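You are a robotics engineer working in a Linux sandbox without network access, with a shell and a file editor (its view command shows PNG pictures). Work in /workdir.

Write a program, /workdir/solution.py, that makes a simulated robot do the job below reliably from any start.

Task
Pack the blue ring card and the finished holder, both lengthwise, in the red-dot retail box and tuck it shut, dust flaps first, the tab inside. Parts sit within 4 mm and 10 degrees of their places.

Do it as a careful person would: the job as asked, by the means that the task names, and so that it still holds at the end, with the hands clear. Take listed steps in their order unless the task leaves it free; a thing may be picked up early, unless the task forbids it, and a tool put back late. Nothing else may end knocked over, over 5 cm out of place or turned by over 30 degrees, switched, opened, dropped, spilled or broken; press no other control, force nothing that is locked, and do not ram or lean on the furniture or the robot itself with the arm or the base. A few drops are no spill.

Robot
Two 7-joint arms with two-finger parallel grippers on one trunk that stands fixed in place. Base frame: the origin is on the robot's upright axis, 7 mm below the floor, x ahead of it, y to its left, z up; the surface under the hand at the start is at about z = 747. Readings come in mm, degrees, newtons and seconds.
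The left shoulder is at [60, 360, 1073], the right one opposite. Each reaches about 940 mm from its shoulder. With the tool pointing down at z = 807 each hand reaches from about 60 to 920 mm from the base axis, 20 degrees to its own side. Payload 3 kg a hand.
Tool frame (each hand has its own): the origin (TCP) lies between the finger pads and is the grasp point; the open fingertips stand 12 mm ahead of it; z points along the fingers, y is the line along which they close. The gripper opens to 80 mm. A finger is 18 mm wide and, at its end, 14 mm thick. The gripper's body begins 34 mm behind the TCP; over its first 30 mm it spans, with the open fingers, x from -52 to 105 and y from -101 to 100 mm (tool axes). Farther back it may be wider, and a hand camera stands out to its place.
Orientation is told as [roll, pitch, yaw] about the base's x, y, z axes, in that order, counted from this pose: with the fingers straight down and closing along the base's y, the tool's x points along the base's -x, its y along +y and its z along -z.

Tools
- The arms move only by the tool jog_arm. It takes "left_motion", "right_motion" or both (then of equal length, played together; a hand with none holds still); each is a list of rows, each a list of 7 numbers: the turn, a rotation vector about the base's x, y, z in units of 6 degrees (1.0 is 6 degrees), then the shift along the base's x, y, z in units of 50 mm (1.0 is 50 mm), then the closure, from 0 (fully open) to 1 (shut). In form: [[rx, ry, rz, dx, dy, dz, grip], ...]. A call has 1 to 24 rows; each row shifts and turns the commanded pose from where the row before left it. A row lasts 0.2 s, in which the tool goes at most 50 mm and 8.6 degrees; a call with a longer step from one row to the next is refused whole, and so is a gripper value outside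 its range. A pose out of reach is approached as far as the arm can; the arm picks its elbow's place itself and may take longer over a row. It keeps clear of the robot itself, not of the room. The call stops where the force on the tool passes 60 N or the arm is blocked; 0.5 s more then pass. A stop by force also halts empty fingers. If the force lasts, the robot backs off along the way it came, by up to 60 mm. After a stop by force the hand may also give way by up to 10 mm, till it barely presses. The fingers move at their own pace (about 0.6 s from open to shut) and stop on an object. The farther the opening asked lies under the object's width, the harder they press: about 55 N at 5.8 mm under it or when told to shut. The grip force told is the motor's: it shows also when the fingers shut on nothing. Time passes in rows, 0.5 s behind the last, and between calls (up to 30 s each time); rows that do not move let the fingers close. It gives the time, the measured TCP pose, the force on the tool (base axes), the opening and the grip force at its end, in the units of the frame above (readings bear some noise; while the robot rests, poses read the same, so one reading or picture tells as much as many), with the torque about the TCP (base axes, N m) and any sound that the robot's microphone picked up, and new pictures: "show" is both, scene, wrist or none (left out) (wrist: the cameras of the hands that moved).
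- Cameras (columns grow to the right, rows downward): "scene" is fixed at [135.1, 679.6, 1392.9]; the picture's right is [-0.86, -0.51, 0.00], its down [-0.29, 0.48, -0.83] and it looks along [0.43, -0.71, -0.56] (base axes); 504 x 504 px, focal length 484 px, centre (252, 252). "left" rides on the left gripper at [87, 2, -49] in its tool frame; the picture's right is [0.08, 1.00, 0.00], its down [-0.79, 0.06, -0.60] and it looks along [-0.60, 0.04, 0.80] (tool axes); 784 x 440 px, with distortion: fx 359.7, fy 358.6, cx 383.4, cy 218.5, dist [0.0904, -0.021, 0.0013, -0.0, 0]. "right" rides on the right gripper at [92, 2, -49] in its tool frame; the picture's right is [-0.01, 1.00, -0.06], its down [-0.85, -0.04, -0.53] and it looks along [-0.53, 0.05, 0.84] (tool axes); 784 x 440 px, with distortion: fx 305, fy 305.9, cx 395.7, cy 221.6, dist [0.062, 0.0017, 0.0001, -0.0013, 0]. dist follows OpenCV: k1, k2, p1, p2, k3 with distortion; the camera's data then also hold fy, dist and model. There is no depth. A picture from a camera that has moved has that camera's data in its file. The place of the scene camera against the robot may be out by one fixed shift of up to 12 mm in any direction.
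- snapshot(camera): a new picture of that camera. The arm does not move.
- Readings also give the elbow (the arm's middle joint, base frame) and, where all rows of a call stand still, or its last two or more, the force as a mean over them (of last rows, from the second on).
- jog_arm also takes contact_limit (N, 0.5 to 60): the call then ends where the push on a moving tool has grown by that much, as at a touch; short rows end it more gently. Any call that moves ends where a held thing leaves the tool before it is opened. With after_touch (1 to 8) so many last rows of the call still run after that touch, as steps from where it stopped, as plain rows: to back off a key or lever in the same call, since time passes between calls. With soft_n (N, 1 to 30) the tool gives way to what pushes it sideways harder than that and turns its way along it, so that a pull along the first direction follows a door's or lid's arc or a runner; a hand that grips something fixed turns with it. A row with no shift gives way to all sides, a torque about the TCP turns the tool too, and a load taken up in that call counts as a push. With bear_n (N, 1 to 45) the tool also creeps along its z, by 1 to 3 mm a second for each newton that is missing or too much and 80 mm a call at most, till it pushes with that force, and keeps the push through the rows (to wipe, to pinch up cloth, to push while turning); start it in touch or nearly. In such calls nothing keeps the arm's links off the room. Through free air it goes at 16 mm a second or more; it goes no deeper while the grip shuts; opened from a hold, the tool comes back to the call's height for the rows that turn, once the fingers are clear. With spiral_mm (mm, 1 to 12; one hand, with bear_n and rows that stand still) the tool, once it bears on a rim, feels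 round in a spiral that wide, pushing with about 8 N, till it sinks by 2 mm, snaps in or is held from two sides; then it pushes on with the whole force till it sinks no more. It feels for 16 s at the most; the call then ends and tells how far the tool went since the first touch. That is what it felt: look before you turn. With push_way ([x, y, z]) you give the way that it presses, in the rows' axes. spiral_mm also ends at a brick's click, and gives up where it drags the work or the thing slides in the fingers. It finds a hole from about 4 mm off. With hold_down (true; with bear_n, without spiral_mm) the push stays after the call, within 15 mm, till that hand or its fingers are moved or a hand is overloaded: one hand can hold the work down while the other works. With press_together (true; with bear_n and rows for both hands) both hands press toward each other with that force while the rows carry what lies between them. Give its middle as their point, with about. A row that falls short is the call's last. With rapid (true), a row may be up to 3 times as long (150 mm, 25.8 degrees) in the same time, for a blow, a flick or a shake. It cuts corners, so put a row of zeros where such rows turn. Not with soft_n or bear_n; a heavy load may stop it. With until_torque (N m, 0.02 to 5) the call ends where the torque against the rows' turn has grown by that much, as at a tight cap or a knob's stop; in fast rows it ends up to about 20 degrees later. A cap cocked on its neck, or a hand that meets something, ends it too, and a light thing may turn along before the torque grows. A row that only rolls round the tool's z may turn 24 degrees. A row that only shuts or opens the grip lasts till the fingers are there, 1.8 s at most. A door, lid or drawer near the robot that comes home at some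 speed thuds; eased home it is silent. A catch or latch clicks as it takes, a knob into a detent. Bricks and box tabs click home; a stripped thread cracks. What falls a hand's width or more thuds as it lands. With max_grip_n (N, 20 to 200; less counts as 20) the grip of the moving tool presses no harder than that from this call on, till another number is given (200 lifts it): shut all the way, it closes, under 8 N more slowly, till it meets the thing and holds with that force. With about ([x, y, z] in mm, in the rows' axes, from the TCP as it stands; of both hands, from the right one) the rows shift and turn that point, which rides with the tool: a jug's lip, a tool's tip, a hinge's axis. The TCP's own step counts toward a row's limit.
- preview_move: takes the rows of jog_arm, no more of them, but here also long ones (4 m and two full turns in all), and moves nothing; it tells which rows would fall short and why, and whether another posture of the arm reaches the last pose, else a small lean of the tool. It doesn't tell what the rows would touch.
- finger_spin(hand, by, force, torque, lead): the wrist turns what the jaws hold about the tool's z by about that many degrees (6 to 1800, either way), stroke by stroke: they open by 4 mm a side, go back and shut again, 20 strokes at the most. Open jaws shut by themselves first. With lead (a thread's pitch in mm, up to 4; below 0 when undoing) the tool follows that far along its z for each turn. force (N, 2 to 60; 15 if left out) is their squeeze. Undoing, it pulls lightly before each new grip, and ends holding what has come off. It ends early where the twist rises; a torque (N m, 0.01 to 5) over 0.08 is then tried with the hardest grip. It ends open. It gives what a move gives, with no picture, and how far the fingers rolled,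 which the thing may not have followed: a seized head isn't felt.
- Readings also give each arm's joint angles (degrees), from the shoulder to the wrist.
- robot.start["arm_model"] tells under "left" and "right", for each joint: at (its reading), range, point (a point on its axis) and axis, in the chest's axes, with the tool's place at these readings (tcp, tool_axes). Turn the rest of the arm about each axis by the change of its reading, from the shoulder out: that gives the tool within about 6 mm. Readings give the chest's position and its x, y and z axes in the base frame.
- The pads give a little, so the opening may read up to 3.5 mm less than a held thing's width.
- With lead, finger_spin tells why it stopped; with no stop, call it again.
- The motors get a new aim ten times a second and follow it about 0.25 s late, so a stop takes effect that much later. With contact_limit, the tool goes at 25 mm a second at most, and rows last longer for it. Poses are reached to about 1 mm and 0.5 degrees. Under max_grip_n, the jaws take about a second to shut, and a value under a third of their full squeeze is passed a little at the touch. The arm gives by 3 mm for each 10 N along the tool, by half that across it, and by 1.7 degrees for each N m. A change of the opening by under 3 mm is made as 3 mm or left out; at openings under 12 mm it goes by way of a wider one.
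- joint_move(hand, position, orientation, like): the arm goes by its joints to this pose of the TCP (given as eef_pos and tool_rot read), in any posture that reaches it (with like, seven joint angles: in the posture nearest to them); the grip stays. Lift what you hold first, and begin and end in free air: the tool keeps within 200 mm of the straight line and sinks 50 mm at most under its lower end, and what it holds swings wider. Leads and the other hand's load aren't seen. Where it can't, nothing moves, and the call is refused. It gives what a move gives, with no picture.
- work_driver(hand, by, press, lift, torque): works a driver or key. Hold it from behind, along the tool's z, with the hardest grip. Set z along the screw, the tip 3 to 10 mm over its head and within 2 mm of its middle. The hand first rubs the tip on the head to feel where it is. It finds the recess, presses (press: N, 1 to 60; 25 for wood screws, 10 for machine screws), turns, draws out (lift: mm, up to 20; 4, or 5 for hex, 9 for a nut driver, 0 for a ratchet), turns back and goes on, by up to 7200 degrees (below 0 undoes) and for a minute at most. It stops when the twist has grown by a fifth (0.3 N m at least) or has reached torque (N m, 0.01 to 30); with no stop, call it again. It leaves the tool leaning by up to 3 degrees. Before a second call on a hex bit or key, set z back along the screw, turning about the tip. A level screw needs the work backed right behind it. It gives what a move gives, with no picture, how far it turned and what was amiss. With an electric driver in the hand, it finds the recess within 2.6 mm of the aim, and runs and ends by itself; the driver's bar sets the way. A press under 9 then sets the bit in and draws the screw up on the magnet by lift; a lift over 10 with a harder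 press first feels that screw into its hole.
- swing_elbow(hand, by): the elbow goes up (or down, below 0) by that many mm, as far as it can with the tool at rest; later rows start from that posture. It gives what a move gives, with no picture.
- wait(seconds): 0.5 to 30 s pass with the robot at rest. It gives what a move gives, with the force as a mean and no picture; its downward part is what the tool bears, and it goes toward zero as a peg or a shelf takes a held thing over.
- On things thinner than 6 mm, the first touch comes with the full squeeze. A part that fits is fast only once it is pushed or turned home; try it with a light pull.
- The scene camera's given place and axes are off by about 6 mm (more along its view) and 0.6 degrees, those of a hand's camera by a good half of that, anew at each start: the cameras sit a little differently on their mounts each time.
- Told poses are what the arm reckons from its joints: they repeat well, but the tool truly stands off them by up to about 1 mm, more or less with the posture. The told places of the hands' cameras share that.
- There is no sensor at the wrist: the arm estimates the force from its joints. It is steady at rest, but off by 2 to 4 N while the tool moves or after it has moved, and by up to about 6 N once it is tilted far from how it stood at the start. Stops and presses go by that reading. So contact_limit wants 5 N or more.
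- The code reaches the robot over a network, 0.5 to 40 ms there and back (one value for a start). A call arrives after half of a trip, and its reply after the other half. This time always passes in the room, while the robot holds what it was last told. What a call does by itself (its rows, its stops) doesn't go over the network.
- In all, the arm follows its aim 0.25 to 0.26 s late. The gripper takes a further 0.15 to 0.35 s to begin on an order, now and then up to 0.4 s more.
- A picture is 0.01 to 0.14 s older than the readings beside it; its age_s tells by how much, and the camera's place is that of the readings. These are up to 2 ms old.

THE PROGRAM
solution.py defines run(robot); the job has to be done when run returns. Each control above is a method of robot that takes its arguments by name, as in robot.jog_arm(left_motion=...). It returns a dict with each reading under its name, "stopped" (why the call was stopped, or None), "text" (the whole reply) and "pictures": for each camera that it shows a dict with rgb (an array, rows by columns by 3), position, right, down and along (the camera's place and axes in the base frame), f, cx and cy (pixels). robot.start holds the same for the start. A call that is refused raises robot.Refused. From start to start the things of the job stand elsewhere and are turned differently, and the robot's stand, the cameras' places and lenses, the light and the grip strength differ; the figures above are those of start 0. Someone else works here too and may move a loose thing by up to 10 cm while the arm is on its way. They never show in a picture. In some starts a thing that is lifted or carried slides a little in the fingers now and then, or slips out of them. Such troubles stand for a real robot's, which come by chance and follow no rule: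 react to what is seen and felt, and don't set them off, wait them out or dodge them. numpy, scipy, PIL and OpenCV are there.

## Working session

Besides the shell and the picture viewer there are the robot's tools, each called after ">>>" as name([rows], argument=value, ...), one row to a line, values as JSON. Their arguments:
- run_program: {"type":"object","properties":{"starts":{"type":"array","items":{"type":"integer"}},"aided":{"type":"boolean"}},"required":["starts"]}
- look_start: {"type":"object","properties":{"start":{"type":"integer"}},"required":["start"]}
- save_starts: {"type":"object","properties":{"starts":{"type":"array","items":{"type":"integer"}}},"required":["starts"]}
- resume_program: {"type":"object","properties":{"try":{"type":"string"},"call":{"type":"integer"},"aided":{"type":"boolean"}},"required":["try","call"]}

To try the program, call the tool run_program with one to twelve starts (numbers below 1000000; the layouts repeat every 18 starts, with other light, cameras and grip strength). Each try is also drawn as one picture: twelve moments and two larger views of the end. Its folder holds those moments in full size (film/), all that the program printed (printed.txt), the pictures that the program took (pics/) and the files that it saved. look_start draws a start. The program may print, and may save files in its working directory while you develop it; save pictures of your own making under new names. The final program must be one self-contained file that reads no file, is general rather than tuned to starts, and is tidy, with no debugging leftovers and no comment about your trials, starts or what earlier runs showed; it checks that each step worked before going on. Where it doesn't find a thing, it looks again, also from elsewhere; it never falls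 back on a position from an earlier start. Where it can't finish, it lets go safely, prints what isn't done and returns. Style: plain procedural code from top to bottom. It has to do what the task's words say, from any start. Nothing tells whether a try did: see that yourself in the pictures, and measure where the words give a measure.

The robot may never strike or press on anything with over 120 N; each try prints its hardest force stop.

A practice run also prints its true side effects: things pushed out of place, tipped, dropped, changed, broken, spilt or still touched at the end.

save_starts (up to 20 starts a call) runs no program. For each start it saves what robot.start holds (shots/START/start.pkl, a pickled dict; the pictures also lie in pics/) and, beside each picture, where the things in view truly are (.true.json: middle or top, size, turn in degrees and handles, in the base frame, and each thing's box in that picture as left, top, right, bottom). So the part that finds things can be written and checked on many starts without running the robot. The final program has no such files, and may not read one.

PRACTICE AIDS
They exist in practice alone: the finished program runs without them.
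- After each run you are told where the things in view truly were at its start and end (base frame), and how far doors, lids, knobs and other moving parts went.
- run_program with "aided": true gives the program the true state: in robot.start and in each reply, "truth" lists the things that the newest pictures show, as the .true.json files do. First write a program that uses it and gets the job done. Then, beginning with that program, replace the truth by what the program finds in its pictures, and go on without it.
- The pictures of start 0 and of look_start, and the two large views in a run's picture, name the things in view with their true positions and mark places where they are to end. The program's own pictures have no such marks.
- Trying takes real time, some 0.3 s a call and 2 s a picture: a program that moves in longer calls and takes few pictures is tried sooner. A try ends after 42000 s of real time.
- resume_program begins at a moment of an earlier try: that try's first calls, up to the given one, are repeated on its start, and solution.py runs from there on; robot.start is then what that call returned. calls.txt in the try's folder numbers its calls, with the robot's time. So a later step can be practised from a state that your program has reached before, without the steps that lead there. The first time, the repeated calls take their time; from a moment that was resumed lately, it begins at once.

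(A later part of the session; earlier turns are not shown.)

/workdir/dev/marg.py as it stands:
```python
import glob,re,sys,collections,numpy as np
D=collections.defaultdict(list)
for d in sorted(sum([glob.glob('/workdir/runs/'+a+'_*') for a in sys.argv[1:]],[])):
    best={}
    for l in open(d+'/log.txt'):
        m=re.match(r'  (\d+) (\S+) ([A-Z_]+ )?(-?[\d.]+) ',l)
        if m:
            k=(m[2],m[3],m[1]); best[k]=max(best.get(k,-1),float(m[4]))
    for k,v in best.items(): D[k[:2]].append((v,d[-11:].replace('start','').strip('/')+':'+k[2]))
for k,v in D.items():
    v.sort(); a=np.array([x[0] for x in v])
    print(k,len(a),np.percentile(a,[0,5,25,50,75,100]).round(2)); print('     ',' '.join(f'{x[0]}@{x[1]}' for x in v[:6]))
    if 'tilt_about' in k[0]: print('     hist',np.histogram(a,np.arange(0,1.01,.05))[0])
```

>>> run_program(starts=[68,85,88,89,90,91,92,93,94,95,96,97], aided=true)

```text
start 68: the program ran to its end; ended at 432 s after 321 calls; force stops 0; side effects: none; picture: runs/051_start68/film.png
truly, at the start (base frame, mm): ring card middle [446.0, -104.0, 795.0], turned 95.0 degrees; finished holder middle [418.0, 283.0, 770.0], turned 154.0 degrees; red-dot retail box left dust flap middle [520.0, 187.0, 877.0], turned to 92.0 degrees (shut 0.0, open 90.0); red-dot retail box right dust flap middle [534.0, 26.0, 877.0], turned to 92.0 degrees (shut 0.0, open 90.0); red-dot retail box tuck tab middle [541.0, 107.0, 897.0], turned to 20.0 degrees (shut 90.0, open 22.0); red-dot retail box lid middle [540.0, 107.0, 880.0], turned to 100.0 degrees (shut 0.0, open 110.0); red-dot retail box middle [527.0, 106.0, 807.0], turned -85.0 degrees; packing pallet middle [487.0, 103.0, 759.0], turned -85.0 degrees; green-sealed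 box middle [606.0, 619.0, 800.0], turned -95.0 degrees; retail box leaflet middle [785.0, 213.0, 866.0], turned -75.0 degrees; red-sealed box middle [664.0, 612.0, 800.0], turned -95.0 degrees
truly, at the end (base frame, mm): red-dot retail box right dust flap middle [533.0, 34.0, 868.0], turned to 0.9 degrees (shut 0.0, open 90.0); red-dot retail box lid middle [527.0, 106.0, 869.0], turned to -0.0 degrees (shut 0.0, open 110.0); red-dot retail box middle [526.0, 106.0, 807.0], turned -85.0 degrees; packing pallet middle [487.0, 103.0, 759.0], turned -85.0 degrees; retail box leaflet middle [785.0, 213.0, 866.0], turned -75.0 degrees
truly, parts that move: red-dot retail box left dust flap turns from 0 (shut) to 90 (open) degrees: 92 at the start, 0.6 to 92 on the way, 0.9 at the end; red-dot retail box right dust flap turns from 0 (shut) to 90 (open) degrees: 92 at the start, -0 to 92 on the way, 0.9 at the end; red-dot retail box tuck tab turns from 90 (shut) to 22 (open) degrees: 20 at the start, -0 to 119.2 on the way, 87.9 at the end; red-dot retail box lid turns from 0 (shut) to 110 (open) degrees: 100 at the start, -0 to 175 on the way, -0 at the end
The card and the holder are packed, and the box is tucked shut.

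start 85: the program ran to its end; ended at 428 s after 320 calls; force stops 0; side effects: none; picture: runs/051_start85/film.png
truly, at the start (base frame, mm): ring card middle [514.0, -159.0, 793.0], turned 93.0 degrees; finished holder middle [473.0, 236.0, 770.0], turned -172.0 degrees; red-dot retail box left dust flap middle [595.0, 116.0, 872.0], turned to 92.0 degrees (shut 0.0, open 90.0); red-dot retail box right dust flap middle [603.0, -38.0, 872.0], turned to 92.0 degrees (shut 0.0, open 90.0); red-dot retail box tuck tab middle [612.0, 39.0, 891.0], turned to 20.0 degrees (shut 90.0, open 22.0); red-dot retail box lid middle [611.0, 39.0, 874.0], turned to 100.0 degrees (shut 0.0, open 110.0); red-dot retail box middle [599.0, 39.0, 805.0], turned -87.0 degrees; packing pallet middle [561.0, 37.0, 759.0], turned -87.0 degrees; green-sealed box middle [631.0, 544.0, 801.0], turned -102.0 degrees; red-sealed box middle [688.0, 530.0, 801.0], turned -102.0 degrees; retail box leaflet middle [892.0, 47.0, 867.0], turned -83.0 degrees; blue-sealed box middle [745.0, 520.0, 801.0], turned -102.0 degrees; orange-sealed box middle [801.0, 506.0, 801.0], turned -102.0 degrees; ribbed foam stand middle [716.0, 526.0, 751.0], turned -102.0 degrees
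truly, at the end (base frame, mm): red-dot retail box right dust flap middle [604.0, -29.0, 863.0], turned to 0.9 degrees (shut 0.0, open 90.0); red-dot retail box lid middle [600.0, 39.0, 864.0], turned to -0.0 degrees (shut 0.0, open 110.0); red-dot retail box middle [600.0, 39.0, 805.0], turned -87.0 degrees; packing pallet middle [562.0, 37.0, 759.0], turned -87.0 degrees; retail box leaflet middle [892.0, 47.0, 867.0], turned -83.0 degrees
truly, parts that move: red-dot retail box left dust flap turns from 0 (shut) to 90 (open) degrees: 92 at the start, -0 to 92 on the way, 0.9 at the end; red-dot retail box right dust flap turns from 0 (shut) to 90 (open) degrees: 92 at the start, -0 to 92 on the way, 0.9 at the end; red-dot retail box tuck tab turns from 90 (shut) to 22 (open) degrees: 20 at the start, -0 to 125 on the way, 87.8 at the end; red-dot retail box lid turns from 0 (shut) to 110 (open) degrees: 100 at the start, -0 to 175 on the way, -0 at the end
The card and the holder are packed, and the box is tucked shut.

start 88: the program ran to its end; ended at 431 s after 320 calls; force stops 0; side effects: none; picture: runs/051_start88/film.png
truly, at the start (base frame, mm): ring card middle [465.0, -146.0, 805.0], turned 92.0 degrees; finished holder middle [453.0, 222.0, 782.0], turned 180.0 degrees; red-dot retail box right dust flap middle [556.0, -26.0, 884.0], turned to 92.0 degrees (shut 0.0, open 90.0); red-dot retail box left dust flap middle [549.0, 130.0, 884.0], turned to 92.0 degrees (shut 0.0, open 90.0); red-dot retail box tuck tab middle [566.0, 53.0, 904.0], turned to 20.0 degrees (shut 90.0, open 22.0); red-dot retail box lid middle [565.0, 53.0, 887.0], turned to 100.0 degrees (shut 0.0, open 110.0); red-dot retail box middle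 [552.0, 52.0, 817.0], turned -88.0 degrees; green-sealed box middle [659.0, 529.0, 812.0], turned -126.0 degrees; red-sealed box middle [704.0, 493.0, 812.0], turned -126.0 degrees; packing pallet middle [514.0, 50.0, 771.0], turned -88.0 degrees; blue-sealed box middle [752.0, 460.0, 812.0], turned -126.0 degrees; orange-sealed box middle [797.0, 425.0, 812.0], turned -126.0 degrees
truly, at the end (base frame, mm): red-dot retail box right dust flap middle [555.0, -17.0, 876.0], turned to 0.8 degrees (shut 0.0, open 90.0); red-dot retail box lid middle [552.0, 52.0, 877.0], turned to -0.0 degrees (shut 0.0, open 110.0); red-dot retail box middle [551.0, 52.0, 817.0], turned -88.0 degrees; retail box leaflet middle [807.0, -7.0, 879.0], turned -93.0 degrees; packing pallet middle [514.0, 50.0, 771.0], turned -88.0 degrees
truly, parts that move: red-dot retail box right dust flap turns from 0 (shut) to 90 (open) degrees: 92 at the start, -0 to 92 on the way, 0.8 at the end; red-dot retail box left dust flap turns from 0 (shut) to 90 (open) degrees: 92 at the start, -0 to 92 on the way, 0.8 at the end; red-dot retail box tuck tab turns from 90 (shut) to 22 (open) degrees: 20 at the start, -0 to 120.4 on the way, 87.8 at the end; red-dot retail box lid turns from 0 (shut) to 110 (open) degrees: 100 at the start, -0 to 175 on the way, -0 at the end
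solution.py:772: UserWarning: Gimbal lock detected. Setting third angle to zero since it is not possible to uniquely determine all angles.
  _, angle, support = tilt_about_hinge(views, model, hinge, 0, 80, (0, 2, 0))
The card and the holder are packed, and the box is tucked shut.

start 89: the program ran to its end; ended at 423 s after 320 calls; force stops 0; side effects: none; picture: runs/051_start89/film.png
truly, at the start (base frame, mm): ring card middle [411.0, -168.0, 804.0], turned 96.0 degrees; finished holder middle [379.0, 211.0, 781.0], turned 46.0 degrees; red-dot retail box right dust flap middle [492.0, -44.0, 882.0], turned to 92.0 degrees (shut 0.0, open 90.0); red-dot retail box left dust flap middle [476.0, 108.0, 882.0], turned to 92.0 degrees (shut 0.0, open 90.0); red-dot retail box tuck tab middle [497.0, 33.0, 901.0], turned to 20.0 degrees (shut 90.0, open 22.0); red-dot retail box lid middle [496.0, 33.0, 885.0], turned to 100.0 degrees (shut 0.0, open 110.0); blue-sealed box middle [601.0, 480.0, 814.0], turned -105.0 degrees; orange-sealed box middle [657.0, 463.0, 814.0], turned -105.0 degrees; red-sealed box middle [545.0, 493.0, 814.0], turned -105.0 degrees; green-sealed box middle [489.0, 509.0, 814.0], turned -105.0 degrees; retail box leaflet middle [757.0, 21.0, 879.0], turned -84.0 degrees; red-dot retail box middle [483.0, 32.0, 816.0], turned -84.0 degrees; ribbed foam stand middle [573.0, 487.0, 763.0], turned -105.0 degrees; packing pallet middle [446.0, 28.0, 771.0], turned -84.0 degrees
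truly, at the end (base frame, mm): red-dot retail box right dust flap middle [490.0, -36.0, 874.0], turned to 0.8 degrees (shut 0.0, open 90.0); red-dot retail box lid middle [483.0, 32.0, 875.0], turned to -0.0 degrees (shut 0.0, open 110.0); red-dot retail box middle [483.0, 32.0, 816.0], turned -84.0 degrees; retail box leaflet middle [757.0, 21.0, 879.0], turned -84.0 degrees; packing pallet middle [446.0, 28.0, 771.0], turned -84.0 degrees
truly, parts that move: red-dot retail box right dust flap turns from 0 (shut) to 90 (open) degrees: 92 at the start, -0 to 92 on the way, 0.8 at the end; red-dot retail box left dust flap turns from 0 (shut) to 90 (open) degrees: 92 at the start, -0 to 92 on the way, 0.8 at the end; red-dot retail box tuck tab turns from 90 (shut) to 22 (open) degrees: 20 at the start, -0 to 116.1 on the way, 87.8 at the end; red-dot retail box lid turns from 0 (shut) to 110 (open) degrees: 100 at the start, -0 to 175 on the way, -0 at the end
The card and the holder are packed, and the box is tucked shut.

start 90: the program ran to its end; ended at 421 s after 319 calls; force stops 0; side effects: none; picture: runs/051_start90/film.png
truly, at the start (base frame, mm): ring card middle [456.0, -157.0, 808.0], turned 90.0 degrees; finished holder middle [442.0, 237.0, 784.0], turned -142.0 degrees; red-dot retail box left dust flap middle [553.0, 126.0, 890.0], turned to 92.0 degrees (shut 0.0, open 90.0); red-dot retail box right dust flap middle [554.0, -35.0, 890.0], turned to 92.0 degrees (shut 0.0, open 90.0); red-dot retail box tuck tab middle [567.0, 45.0, 910.0], turned to 20.0 degrees (shut 90.0, open 22.0); red-dot retail box lid middle [567.0, 45.0, 893.0], turned to 100.0 degrees (shut 0.0, open 110.0); red-dot retail box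 middle [553.0, 45.0, 820.0], turned -90.0 degrees; packing pallet middle [514.0, 45.0, 772.0], turned -90.0 degrees; blue-sealed box middle [771.0, 473.0, 814.0], turned -139.0 degrees; red-sealed box middle [731.0, 515.0, 814.0], turned -139.0 degrees; orange-sealed box middle [807.0, 428.0, 814.0], turned -139.0 degrees; green-sealed box middle [694.0, 560.0, 814.0], turned -139.0 degrees; retail box leaflet middle [845.0, 101.0, 879.0], turned -103.0 degrees; ribbed foam stand middle [752.0, 495.0, 764.0], turned -139.0 degrees
truly, at the end (base frame, mm): red-dot retail box right dust flap middle [553.0, -26.0, 881.0], turned to 0.9 degrees (shut 0.0, open 90.0); red-dot retail box lid middle [553.0, 46.0, 882.0], turned to -0.0 degrees (shut 0.0, open 110.0); red-dot retail box middle [552.0, 46.0, 820.0], turned -90.0 degrees; packing pallet middle [514.0, 45.0, 772.0], turned -90.0 degrees; retail box leaflet middle [845.0, 101.0, 879.0], turned -103.0 degrees
truly, parts that move: red-dot retail box left dust flap turns from 0 (shut) to 90 (open) degrees: 92 at the start, -0 to 92 on the way, 0.9 at the end; red-dot retail box right dust flap turns from 0 (shut) to 90 (open) degrees: 92 at the start, -0 to 92 on the way, 0.9 at the end; red-dot retail box tuck tab turns from 90 (shut) to 22 (open) degrees: 20 at the start, -0 to 117.3 on the way, 87.9 at the end; red-dot retail box lid turns from 0 (shut) to 110 (open) degrees: 100 at the start, -0 to 175 on the way, -0 at the end
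The card and the holder are packed, and the box is tucked shut.

start 91: the program ran to its end; ended at 426 s after 325 calls; force stops 0; side effects: none; picture: runs/051_start91/film.png
truly, at the start (base frame, mm): ring card middle [414.0, -111.0, 794.0], turned 85.0 degrees; finished holder middle [443.0, 254.0, 771.0], turned 19.0 degrees; red-dot retail box right dust flap middle [518.0, -5.0, 872.0], turned to 92.0 degrees (shut 0.0, open 90.0); red-dot retail box left dust flap middle [532.0, 146.0, 872.0], turned to 92.0 degrees (shut 0.0, open 90.0); red-dot retail box tuck tab middle [538.0, 69.0, 891.0], turned to 20.0 degrees (shut 90.0, open 22.0); red-dot retail box lid middle [537.0, 69.0, 875.0], turned to 100.0 degrees (shut 0.0, open 110.0); red-dot retail box middle [524.0, 70.0, 806.0], turned -95.0 degrees; green-sealed box middle [614.0, 494.0, 804.0], turned -85.0 degrees; retail box leaflet middle [806.0, 43.0, 869.0], turned -99.0 degrees; red-sealed box middle [672.0, 498.0, 804.0], turned -85.0 degrees; packing pallet middle [487.0, 74.0, 761.0], turned -95.0 degrees; blue-sealed box middle [729.0, 506.0, 804.0], turned -85.0 degrees
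truly, at the end (base frame, mm): red-dot retail box lid middle [524.0, 70.0, 865.0], turned to -0.0 degrees (shut 0.0, open 110.0); red-dot retail box tuck tab middle [514.0, 71.0, 858.0], turned to 87.8 degrees (shut 90.0, open 22.0); red-dot retail box middle [524.0, 71.0, 806.0], turned -95.0 degrees; packing pallet middle [487.0, 74.0, 761.0], turned -95.0 degrees; retail box leaflet middle [806.0, 43.0, 869.0], turned -99.0 degrees
truly, parts that move: red-dot retail box right dust flap turns from 0 (shut) to 90 (open) degrees: 92 at the start, -0 to 92 on the way, 0.9 at the end; red-dot retail box left dust flap turns from 0 (shut) to 90 (open) degrees: 92 at the start, -0 to 92 on the way, 0.9 at the end; red-dot retail box tuck tab turns from 90 (shut) to 22 (open) degrees: 20 at the start, -0 to 115.4 on the way, 87.8 at the end; red-dot retail box lid turns from 0 (shut) to 110 (open) degrees: 100 at the start, -0 to 175 on the way, -0 at the end
The card and the holder are packed, and the box is tucked shut.

start 92: the program ran to its end; ended at 427 s after 319 calls; force stops 0; side effects: none; picture: runs/051_start92/film.png
truly, at the start (base frame, mm): ring card middle [427.0, -253.0, 811.0], turned 88.0 degrees; finished holder middle [419.0, 149.0, 786.0], turned 7.0 degrees; red-dot retail box right dust flap middle [531.0, -134.0, 894.0], turned to 92.0 degrees (shut 0.0, open 90.0); red-dot retail box tuck tab middle [548.0, -52.0, 915.0], turned to 20.0 degrees (shut 90.0, open 22.0); red-dot retail box lid middle [547.0, -52.0, 897.0], turned to 100.0 degrees (shut 0.0, open 110.0); retail box leaflet middle [829.0, -66.0, 881.0], turned -101.0 degrees; red-dot retail box middle [534.0, -52.0, 823.0], turned -92.0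 degrees; red-sealed box middle [718.0, 424.0, 816.0], turned -108.0 degrees; blue-sealed box middle [774.0, 408.0, 816.0], turned -108.0 degrees; orange-sealed box middle [828.0, 389.0, 816.0], turned -108.0 degrees; green-sealed box middle [663.0, 443.0, 816.0], turned -108.0 degrees; ribbed foam stand middle [746.0, 417.0, 766.0], turned -108.0 degrees; packing pallet middle [494.0, -51.0, 775.0], turned -92.0 degrees
truly, at the end (base frame, mm): red-dot retail box right dust flap middle [531.0, -125.0, 885.0], turned to 0.9 degrees (shut 0.0, open 90.0); red-dot retail box lid middle [534.0, -52.0, 886.0], turned to -0.0 degrees (shut 0.0, open 110.0); red-dot retail box middle [533.0, -52.0, 823.0], turned -92.0 degrees; packing pallet middle [494.0, -51.0, 775.0], turned -92.0 degrees; retail box leaflet middle [829.0, -66.0, 881.0], turned -101.0 degrees
truly, parts that move: red-dot retail box right dust flap turns from 0 (shut) to 90 (open) degrees: 92 at the start, -0 to 92 on the way, 0.9 at the end; red-dot retail box tuck tab turns from 90 (shut) to 22 (open) degrees: 20 at the start, -0 to 116.5 on the way, 88.1 at the end; red-dot retail box lid turns from 0 (shut) to 110 (open) degrees: 100 at the start, -0 to 175 on the way, -0 at the end; red-dot retail box left dust flap turns from 0 (shut) to 90 (open) degrees: 92 at the start, -0 to 92 on the way, 0.9 at the end; export carton right bottom flap turns from 90 (shut) to 0 (open) degrees: -0 at the start, -0 to -0 on the way, -0 at the end
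The card and the holder are packed, and the box is tucked shut.

start 93: the program ran to its end; ended at 436 s after 320 calls; force stops 0; side effects: none; picture: runs/051_start93/film.png
truly, at the start (base frame, mm): ring card middle [398.0, -226.0, 799.0], turned 93.0 degrees; finished holder middle [365.0, 147.0, 776.0], turned 170.0 degrees; red-dot retail box right dust flap middle [488.0, -106.0, 878.0], turned to 92.0 degrees (shut 0.0, open 90.0); red-dot retail box tuck tab middle [498.0, -27.0, 898.0], turned to 20.0 degrees (shut 90.0, open 22.0); red-dot retail box lid middle [497.0, -27.0, 881.0], turned to 100.0 degrees (shut 0.0, open 110.0); green-sealed box middle [624.0, 380.0, 808.0], turned -47.0 degrees; retail box leaflet middle [736.0, -140.0, 873.0], turned -85.0 degrees; red-sealed box middle [668.0, 418.0, 808.0], turned -47.0 degrees; red-dot retail box middle [484.0, -28.0, 811.0], turned -87.0 degrees; blue-sealed box middle [708.0, 459.0, 808.0], turned -47.0 degrees; ribbed foam stand middle [687.0, 439.0, 757.0], turned -47.0 degrees; orange-sealed box middle [752.0, 498.0, 808.0], turned -47.0 degrees; packing pallet middle [447.0, -30.0, 765.0], turned -87.0 degrees
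truly, at the end (base frame, mm): red-dot retail box right dust flap middle [487.0, -97.0, 870.0], turned to 0.8 degrees (shut 0.0, open 90.0); red-dot retail box lid middle [484.0, -28.0, 871.0], turned to -0.0 degrees (shut 0.0, open 110.0); red-dot retail box middle [484.0, -28.0, 811.0], turned -87.0 degrees; retail box leaflet middle [736.0, -140.0, 873.0], turned -85.0 degrees; packing pallet middle [447.0, -30.0, 765.0], turned -87.0 degrees
truly, parts that move: red-dot retail box right dust flap turns from 0 (shut) to 90 (open) degrees: 92 at the start, -0 to 92 on the way, 0.8 at the end; red-dot retail box tuck tab turns from 90 (shut) to 22 (open) degrees: 20 at the start, -0 to 116 on the way, 87.8 at the end; red-dot retail box lid turns from 0 (shut) to 110 (open) degrees: 100 at the start, -0 to 175 on the way, -0 at the end; red-dot retail box left dust flap turns from 0 (shut) to 90 (open) degrees: 92 at the start, -0 to 92 on the way, 0.8 at the end; export carton right bottom flap turns from 90 (shut) to 0 (open) degrees: -0 at the start, -0 to -0 on the way, -0 at the end
The card and the holder are packed, and the box is tucked shut.

start 94: the program ran to its end; ended at 425 s after 320 calls; force stops 0; side effects: none; picture: runs/051_start94/film.png
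truly, at the start (base frame, mm): ring card middle [454.0, -299.0, 809.0], turned 85.0 degrees; finished holder middle [478.0, 83.0, 784.0], turned 171.0 degrees; red-dot retail box right dust flap middle [564.0, -187.0, 891.0], turned to 92.0 degrees (shut 0.0, open 90.0); red-dot retail box left dust flap middle [580.0, -26.0, 891.0], turned to 92.0 degrees (shut 0.0, open 90.0); red-dot retail box tuck tab middle [586.0, -108.0, 912.0], turned to 20.0 degrees (shut 90.0, open 22.0); red-dot retail box lid middle [585.0, -108.0, 894.0], turned to 100.0 degrees (shut 0.0, open 110.0); red-sealed box middle [732.0, 344.0, 814.0], turned -121.0 degrees; green-sealed box middle [683.0, 375.0, 814.0], turned -121.0 degrees; blue-sealed box middle [783.0, 315.0, 814.0], turned -121.0 degrees; red-dot retail box middle [572.0, -107.0, 821.0], turned -95.0 degrees; orange-sealed box middle [831.0, 284.0, 814.0], turned -121.0 degrees; packing pallet middle [532.0, -103.0, 773.0], turned -95.0 degrees; ribbed foam stand middle [758.0, 330.0, 764.0], turned -121.0 degrees
truly, at the end (base frame, mm): red-dot retail box right dust flap middle [564.0, -179.0, 882.0], turned to 0.9 degrees (shut 0.0, open 90.0); red-dot retail box lid middle [572.0, -107.0, 884.0], turned to -0.0 degrees (shut 0.0, open 110.0); red-dot retail box middle [571.0, -107.0, 821.0], turned -95.0 degrees; packing pallet middle [532.0, -103.0, 773.0], turned -95.0 degrees; retail box leaflet middle [857.0, -105.0, 880.0], turned -107.0 degrees
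truly, parts that move: red-dot retail box right dust flap turns from 0 (shut) to 90 (open) degrees: 92 at the start, -0 to 92 on the way, 0.9 at the end; red-dot retail box left dust flap turns from 0 (shut) to 90 (open) degrees: 92 at the start, -0 to 92 on the way, 0.9 at the end; red-dot retail box tuck tab turns from 90 (shut) to 22 (open) degrees: 20 at the start, -0 to 115.7 on the way, 87.9 at the end; red-dot retail box lid turns from 0 (shut) to 110 (open) degrees: 100 at the start, -0 to 175 on the way, -0 at the end
The card and the holder are packed, and the box is tucked shut.

start 95: the program ran to its end; ended at 442 s after 331 calls; force stops 0; side effects: none; picture: runs/051_start95/film.png
truly, at the start (base frame, mm): ring card middle [400.0, -262.0, 805.0], turned 90.0 degrees; finished holder middle [404.0, 107.0, 782.0], turned 6.0 degrees; red-dot retail box left dust flap middle [493.0, 9.0, 884.0], turned to 92.0 degrees (shut 0.0, open 90.0); red-dot retail box tuck tab middle [507.0, -68.0, 903.0], turned to 20.0 degrees (shut 90.0, open 22.0); red-dot retail box lid middle [506.0, -68.0, 887.0], turned to 100.0 degrees (shut 0.0, open 110.0); red-dot retail box right dust flap middle [494.0, -145.0, 884.0], turned to 92.0 degrees (shut 0.0, open 90.0); red-dot retail box middle [493.0, -68.0, 817.0], turned -90.0 degrees; packing pallet middle [455.0, -68.0, 771.0], turned -90.0 degrees; retail box leaflet middle [754.0, -126.0, 879.0], turned -82.0 degrees; green-sealed box middle [573.0, 362.0, 814.0], turned -95.0 degrees; red-sealed box middle [631.0, 355.0, 814.0], turned -95.0 degrees; blue-sealed box middle [689.0, 352.0, 814.0], turned -95.0 degrees; ribbed foam stand middle [660.0, 354.0, 764.0], turned -95.0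 degrees; orange-sealed box middle [747.0, 345.0, 814.0], turned -95.0 degrees
truly, at the end (base frame, mm): red-dot retail box right dust flap middle [493.0, -137.0, 875.0], turned to 0.9 degrees (shut 0.0, open 90.0); red-dot retail box lid middle [493.0, -68.0, 877.0], turned to -0.0 degrees (shut 0.0, open 110.0); red-dot retail box middle [492.0, -68.0, 817.0], turned -90.0 degrees; retail box leaflet middle [754.0, -126.0, 879.0], turned -82.0 degrees; packing pallet middle [455.0, -68.0, 771.0], turned -90.0 degrees
truly, parts that move: red-dot retail box left dust flap turns from 0 (shut) to 90 (open) degrees: 92 at the start, -0 to 92 on the way, 0.9 at the end; red-dot retail box tuck tab turns from 90 (shut) to 22 (open) degrees: 20 at the start, -0 to 118.3 on the way, 88.1 at the end; red-dot retail box lid turns from 0 (shut) to 110 (open) degrees: 100 at the start, -0 to 175 on the way, -0 at the end; red-dot retail box right dust flap turns from 0 (shut) to 90 (open) degrees: 92 at the start, -0 to 92 on the way, 0.9 at the end; export carton right bottom flap turns from 90 (shut) to 0 (open) degrees: -0 at the start, -0 to -0 on the way, -0 at the end; export carton back bottom flap turns from 90 (shut) to 0 (open) degrees: 0 at the start, 0 to 0 on the way, 0 at the end
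The card and the holder are packed, and the box is tucked shut.

start 96: the program ran to its end; ended at 413 s after 319 calls; force stops 0; side effects: none; picture: runs/051_start96/film.png
truly, at the start (base frame, mm): ring card middle [489.0, -219.0, 799.0], turned 94.0 degrees; finished holder middle [481.0, 159.0, 775.0], turned -25.0 degrees; red-dot retail box left dust flap middle [568.0, 58.0, 878.0], turned to 92.0 degrees (shut 0.0, open 90.0); red-dot retail box tuck tab middle [586.0, -19.0, 897.0], turned to 20.0 degrees (shut 90.0, open 22.0); red-dot retail box lid middle [585.0, -19.0, 881.0], turned to 100.0 degrees (shut 0.0, open 110.0); red-dot retail box right dust flap middle [577.0, -97.0, 878.0], turned to 92.0 degrees (shut 0.0, open 90.0); red-dot retail box middle [572.0, -20.0, 811.0], turned -86.0 degrees; red-sealed box middle [680.0, 407.0, 807.0], turned -97.0 degrees; retail box leaflet middle [864.0, 37.0, 873.0], turned -92.0 degrees; green-sealed box middle [622.0, 416.0, 807.0], turned -97.0 degrees; blue-sealed box middle [738.0, 402.0, 807.0], turned -97.0 degrees; orange-sealed box middle [795.0, 393.0, 807.0], turned -97.0 degrees; packing pallet middle [534.0, -22.0, 765.0], turned -86.0 degrees; ribbed foam stand middle [709.0, 406.0, 757.0], turned -97.0 degrees
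truly, at the end (base frame, mm): red-dot retail box right dust flap middle [576.0, -89.0, 869.0], turned to 0.8 degrees (shut 0.0, open 90.0); red-dot retail box lid middle [572.0, -20.0, 871.0], turned to -0.0 degrees (shut 0.0, open 110.0); red-dot retail box tuck tab middle [561.0, -20.0, 864.0], turned to 87.8 degrees (shut 90.0, open 22.0); red-dot retail box middle [571.0, -20.0, 811.0], turned -86.0 degrees; packing pallet middle [534.0, -22.0, 765.0], turned -86.0 degrees; retail box leaflet middle [864.0, 37.0, 873.0], turned -92.0 degrees
truly, parts that move: red-dot retail box left dust flap turns from 0 (shut) to 90 (open) degrees: 92 at the start, -0 to 92 on the way, 0.8 at the end; red-dot retail box tuck tab turns from 90 (shut) to 22 (open) degrees: 20 at the start, -0 to 117 on the way, 87.8 at the end; red-dot retail box lid turns from 0 (shut) to 110 (open) degrees: 100 at the start, -0 to 175 on the way, -0 at the end; red-dot retail box right dust flap turns from 0 (shut) to 90 (open) degrees: 92 at the start, -0 to 92 on the way, 0.8 at the end
The card and the holder are packed, and the box is tucked shut.

start 97: the program ran to its end; ended at 421 s after 319 calls; force stops 0; side effects: none; picture: runs/051_start97/film.png
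truly, at the start (base frame, mm): ring card middle [440.0, -191.0, 792.0], turned 89.0 degrees; finished holder middle [450.0, 192.0, 771.0], turned -91.0 degrees; red-dot retail box left dust flap middle [542.0, 78.0, 871.0], turned to 92.0 degrees (shut 0.0, open 90.0); red-dot retail box right dust flap middle [538.0, -77.0, 871.0], turned to 92.0 degrees (shut 0.0, open 90.0); red-dot retail box tuck tab middle [553.0, 0.0, 891.0], turned to 20.0 degrees (shut 90.0, open 22.0); red-dot retail box lid middle [553.0, 0.0, 874.0], turned to 100.0 degrees (shut 0.0, open 110.0); retail box leaflet middle [826.0, 68.0, 866.0], turned -84.0 degrees; red-dot retail box middle [540.0, 0.0, 804.0], turned -91.0 degrees; green-sealed box middle [653.0, 463.0, 801.0], turned -79.0 degrees; red-sealed box middle [710.0, 472.0, 801.0], turned -79.0 degrees; packing pallet middle [502.0, 1.0, 758.0], turned -91.0 degrees
truly, at the end (base frame, mm): red-dot retail box right dust flap middle [538.0, -68.0, 862.0], turned to 0.9 degrees (shut 0.0, open 90.0); red-dot retail box lid middle [540.0, 0.0, 864.0], turned to -0.0 degrees (shut 0.0, open 110.0); red-dot retail box middle [539.0, 0.0, 804.0], turned -91.0 degrees; packing pallet middle [502.0, 1.0, 758.0], turned -91.0 degrees; retail box leaflet middle [826.0, 68.0, 866.0], turned -84.0 degrees
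truly, parts that move: red-dot retail box left dust flap turns from 0 (shut) to 90 (open) degrees: 92 at the start, -0 to 92 on the way, 0.9 at the end; red-dot retail box right dust flap turns from 0 (shut) to 90 (open) degrees: 92 at the start, -0 to 92 on the way, 0.9 at the end; red-dot retail box tuck tab turns from 90 (shut) to 22 (open) degrees: 20 at the start, -0 to 117.2 on the way, 87.8 at the end; red-dot retail box lid turns from 0 (shut) to 110 (open) degrees: 100 at the start, 0 to 175 on the way, -0 at the end
The card and the holder are packed, and the box is tucked shut.
```

```bash
cd /workdir; python dev/land.py 051 | cut -c1-220; python dev/marg.py 051 | cut -c1-200 | tail -30; cat dev/land.py | head -50
```

```text
051_68 c: 7.1,1.4,45 t0 h0 > 7.1,1.4,-9 t0 h0 > 7.1,1.4,-9 t0 h0 | h: -0.8,2.1,56 t90 h13 > -1.9,1.2,-34 t91 h8 > -1.9,1.2,-34 t90 h8 |
051_85 c: 6.0,-0.3,45 t0 h1 > 5.0,-0.3,-9 t1 h1 > 8.0,-0.4,-9 t0 h1 | h: -1.9,1.1,53 t90 h11 > -2.0,0.1,-33 t91 h8 > -1.9,1.1,-33 t90 h8 |
051_88 c: 6.0,-0.2,45 t0 h0 > 6.0,-0.2,-9 t0 h0 > 8.0,-1.3,-9 t0 h0 | h: -0.9,3.0,54 t90 h11 > -3.0,0.1,-32 t98 h8 > 1.0,-0.0,-32 t90 h8 |
051_89 c: 5.0,-0.5,45 t1 h2 > 5.1,0.5,-9 t0 h1 > 6.1,0.3,-9 t0 h1 | h: -1.9,1.2,54 t90 h10 > -1.2,-1.9,-32 t91 h8 > -1.2,-1.9,-32 t90 h8 |
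051_90 c: 7.0,-0.0,44 t0 h-0 > 6.0,-0.0,-9 t0 h1 > 8.0,-0.0,-9 t0 h1 | h: -1.0,1.0,57 t90 h13 > -1.0,0.0,-33 t91 h8 > 0.0,0.0,-33 t90 h8 |
051_91 c: 6.1,-0.5,44 t0 h1 > 7.1,-0.4,-9 t1 h-0 > -0.9,-1.1,-9 t10 h-0 | h: -1.1,0.9,52 t90 h13 > -4.1,0.6,-32 t98 h8 > -4.0,-0.4,-32 t98 h8 |
051_92 c: 7.0,1.2,46 t0 h1 > 7.0,1.2,-9 t0 h0 > 8.0,0.3,-9 t0 h0 | h: -1.0,1.0,56 t90 h11 > -2.0,0.9,-34 t91 h8 > -1.0,1.0,-34 t90 h8 |
051_93 c: 6.9,-1.3,45 t0 h0 > 6.9,-1.3,-9 t1 h0 > 8.0,-0.4,-9 t0 h-1 | h: -0.9,2.0,55 t90 h10 > -1.0,-1.0,-32 t91 h7 > 1.0,-0.1,-32 t85 h7 |
051_94 c: 6.1,-0.4,45 t0 h0 > 6.1,-0.4,-9 t0 h0 > 7.1,-1.4,-9 t0 h0 | h: -1.1,0.9,54 t90 h13 > -2.0,-0.2,-34 t91 h8 > -1.0,-0.1,-34 t90 h8 |
051_95 c: 7.0,-1.0,46 t0 h2 > -1.0,-1.0,-9 t9 h-0 > 7.0,-0.0,-9 t0 h-0 | h: 0.0,1.0,66 t90 h11 > -1.0,0.0,-32 t91 h7 > 0.0,1.0,-32 t90 h7 |
051_96 c: 7.1,0.5,45 t0 h0 > 7.1,0.5,-9 t1 h0 > 8.0,0.5,-9 t0 h0 | h: -1.0,0.1,54 t90 h15 > -2.0,0.1,-33 t91 h8 > -1.0,0.1,-33 t90 h8 |
051_97 c: 5.0,0.1,45 t0 h0 > 6.0,0.1,-9 t1 h-1 > 6.0,0.1,-9 t0 h-1 | h: -2.0,1.0,53 t90 h12 > -2.0,-0.0,-32 t91 h7 > -2.0,-0.0,-32 t90 h7 |
('pick<pack', 'CARD_EDGE ') 12 [0.88 0.89 0.9  0.92 0.95 0.97]
      0.88@051_97:132 0.9@051_68:132 0.9@051_85:132 0.9@051_88:132 0.91@051_92:132 0.92@051_89:132
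('measure_held<bring_over_box', 'BOX_FRONT ') 25 [0.66 0.7  0.72 0.77 0.9  0.95]
      0.66@051_95:197 0.7@051_89:198 0.71@051_85:198 0.71@051_92:197 0.71@051_96:197 0.71@051_97:197
('measure_held<bring_over_box', 'CARD_FACE ') 12 [1. 1. 1. 1. 1. 1.]
      1.0@051_68:141 1.0@051_85:141 1.0@051_88:141 1.0@051_89:141 1.0@051_90:141 1.0@051_91:141
('measure_box<pack', 'BOX ') 24 [0.81 0.82 0.85 0.86 0.88 0.9 ]
      0.81@051_89:156 0.82@051_85:156 0.83@051_90:156 0.83@051_94:156 0.84@051_68:156 0.84@051_96:156
('measure_box', 'BOX ') 36 [0.78 0.82 0.84 0.86 0.87 0.91]
      0.78@051_85:239 0.81@051_89:239 0.82@051_90:238 0.83@051_85:255 0.83@051_89:255 0.83@051_94:239
('fit_standing<find_part', None) 12 [0.78 0.82 0.91 0.98 1.   1.  ]
      0.78@051_95:175 0.86@051_92:175 0.91@051_85:175 0.91@051_93:175 0.94@051_94:175 0.98@051_68:175
('fit_standing<measure_standing', None) 12 [0.86 0.89 0.95 0.97 0.98 0.99]
      0.86@051_97:184 0.91@051_85:184 0.95@051_89:184 0.95@051_94:184 0.97@051_88:184 0.97@051_91:184
('pick<pack', 'HOLDER_TOP ') 12 [0.63 0.66 0.94 0.98 0.99 1.  ]
      0.63@051_85:189 0.69@051_94:189 0.93@051_90:188 0.95@051_88:189 0.95@051_91:188 0.97@051_89:189
('measure_held<bring_over_box', None) 13 [0.78 0.82 0.86 0.88 0.88 0.91]
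      0.78@051_95:197 0.85@051_88:198 0.86@051_89:198 0.86@051_93:198 0.87@051_97:197 0.88@051_85:198
('tilt_about_hinge<fold_flap', None) 12 [0.94 0.95 0.98 0.99 0.99 1.  ]
      0.94@051_89:221 0.96@051_95:232 0.97@051_96:220 0.98@051_94:221 0.99@051_85:221 0.99@051_88:221
     hist [ 0  0  0  0  0  0  0  0  0  0  0  0  0  0  0  0  0  0  1 11]
('tilt_about_hinge<fold_flap', 'FLAP ') 12 [0.67 0.68 0.71 0.95 0.98 0.99]
      0.67@051_90:228 0.69@051_91:234 0.7@051_93:229 0.71@051_96:228 0.72@051_89:229 0.93@051_94:229
     hist [0 0 0 0 0 0 0 0 0 0 0 0 0 3 2 0 0 0 1 6]
('tilt_about_hinge<inspect_lid', 'TAB_TIP ') 36 [0.39 0.41 0.44 0.52 0.99 1.  ]
      0.39@051_97:282 0.4@051_92:282 0.41@051_88:296 0.41@051_90:295 0.41@051_92:295 0.42@051_88:283
     hist [ 0  0  0  0  0  0  0  1 12  3  6  2  0  0  0  0  0  0  0 12]
('tilt_about_hinge<inspect_lid', 'LID ') 24 [0.85 0.9  0.94 0.97 0.98 1.  ]
      0.85@051_90:295 0.9@051_93:296 0.91@051_85:296 0.91@051_88:296 0.91@051_97:295 0.92@051_91:301
     hist [ 0  0  0  0  0  0  0  0  0  0  0  0  0  0  0  0  1  0  9 14]
import sys,glob,re
exec(open('/workdir/dev/lab.py').read()); np.set_printoptions(precision=1)
for d in sorted(sum([glob.glob('/workdir/runs/'+a+'_*') for a in sys.argv[1:]],[])):
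    L=open(d+'/trace.txt').read().split('\n'); out=d[-11:].replace('start','')
    for h,n in(('r','card'),('l','holder')):
        R=[l for l in L if f' lower_into_box {h} ' in l]
        g=lambda l:re.sub(r' y-?\d+','',re.search(n+r' ([^|]*)',l).group(1))
        if len(R)>3: out+=f" {n[0]}: {g(R[-3])}> {g(R[-1])}> {g(L[-2])}|"
    print(out)
```

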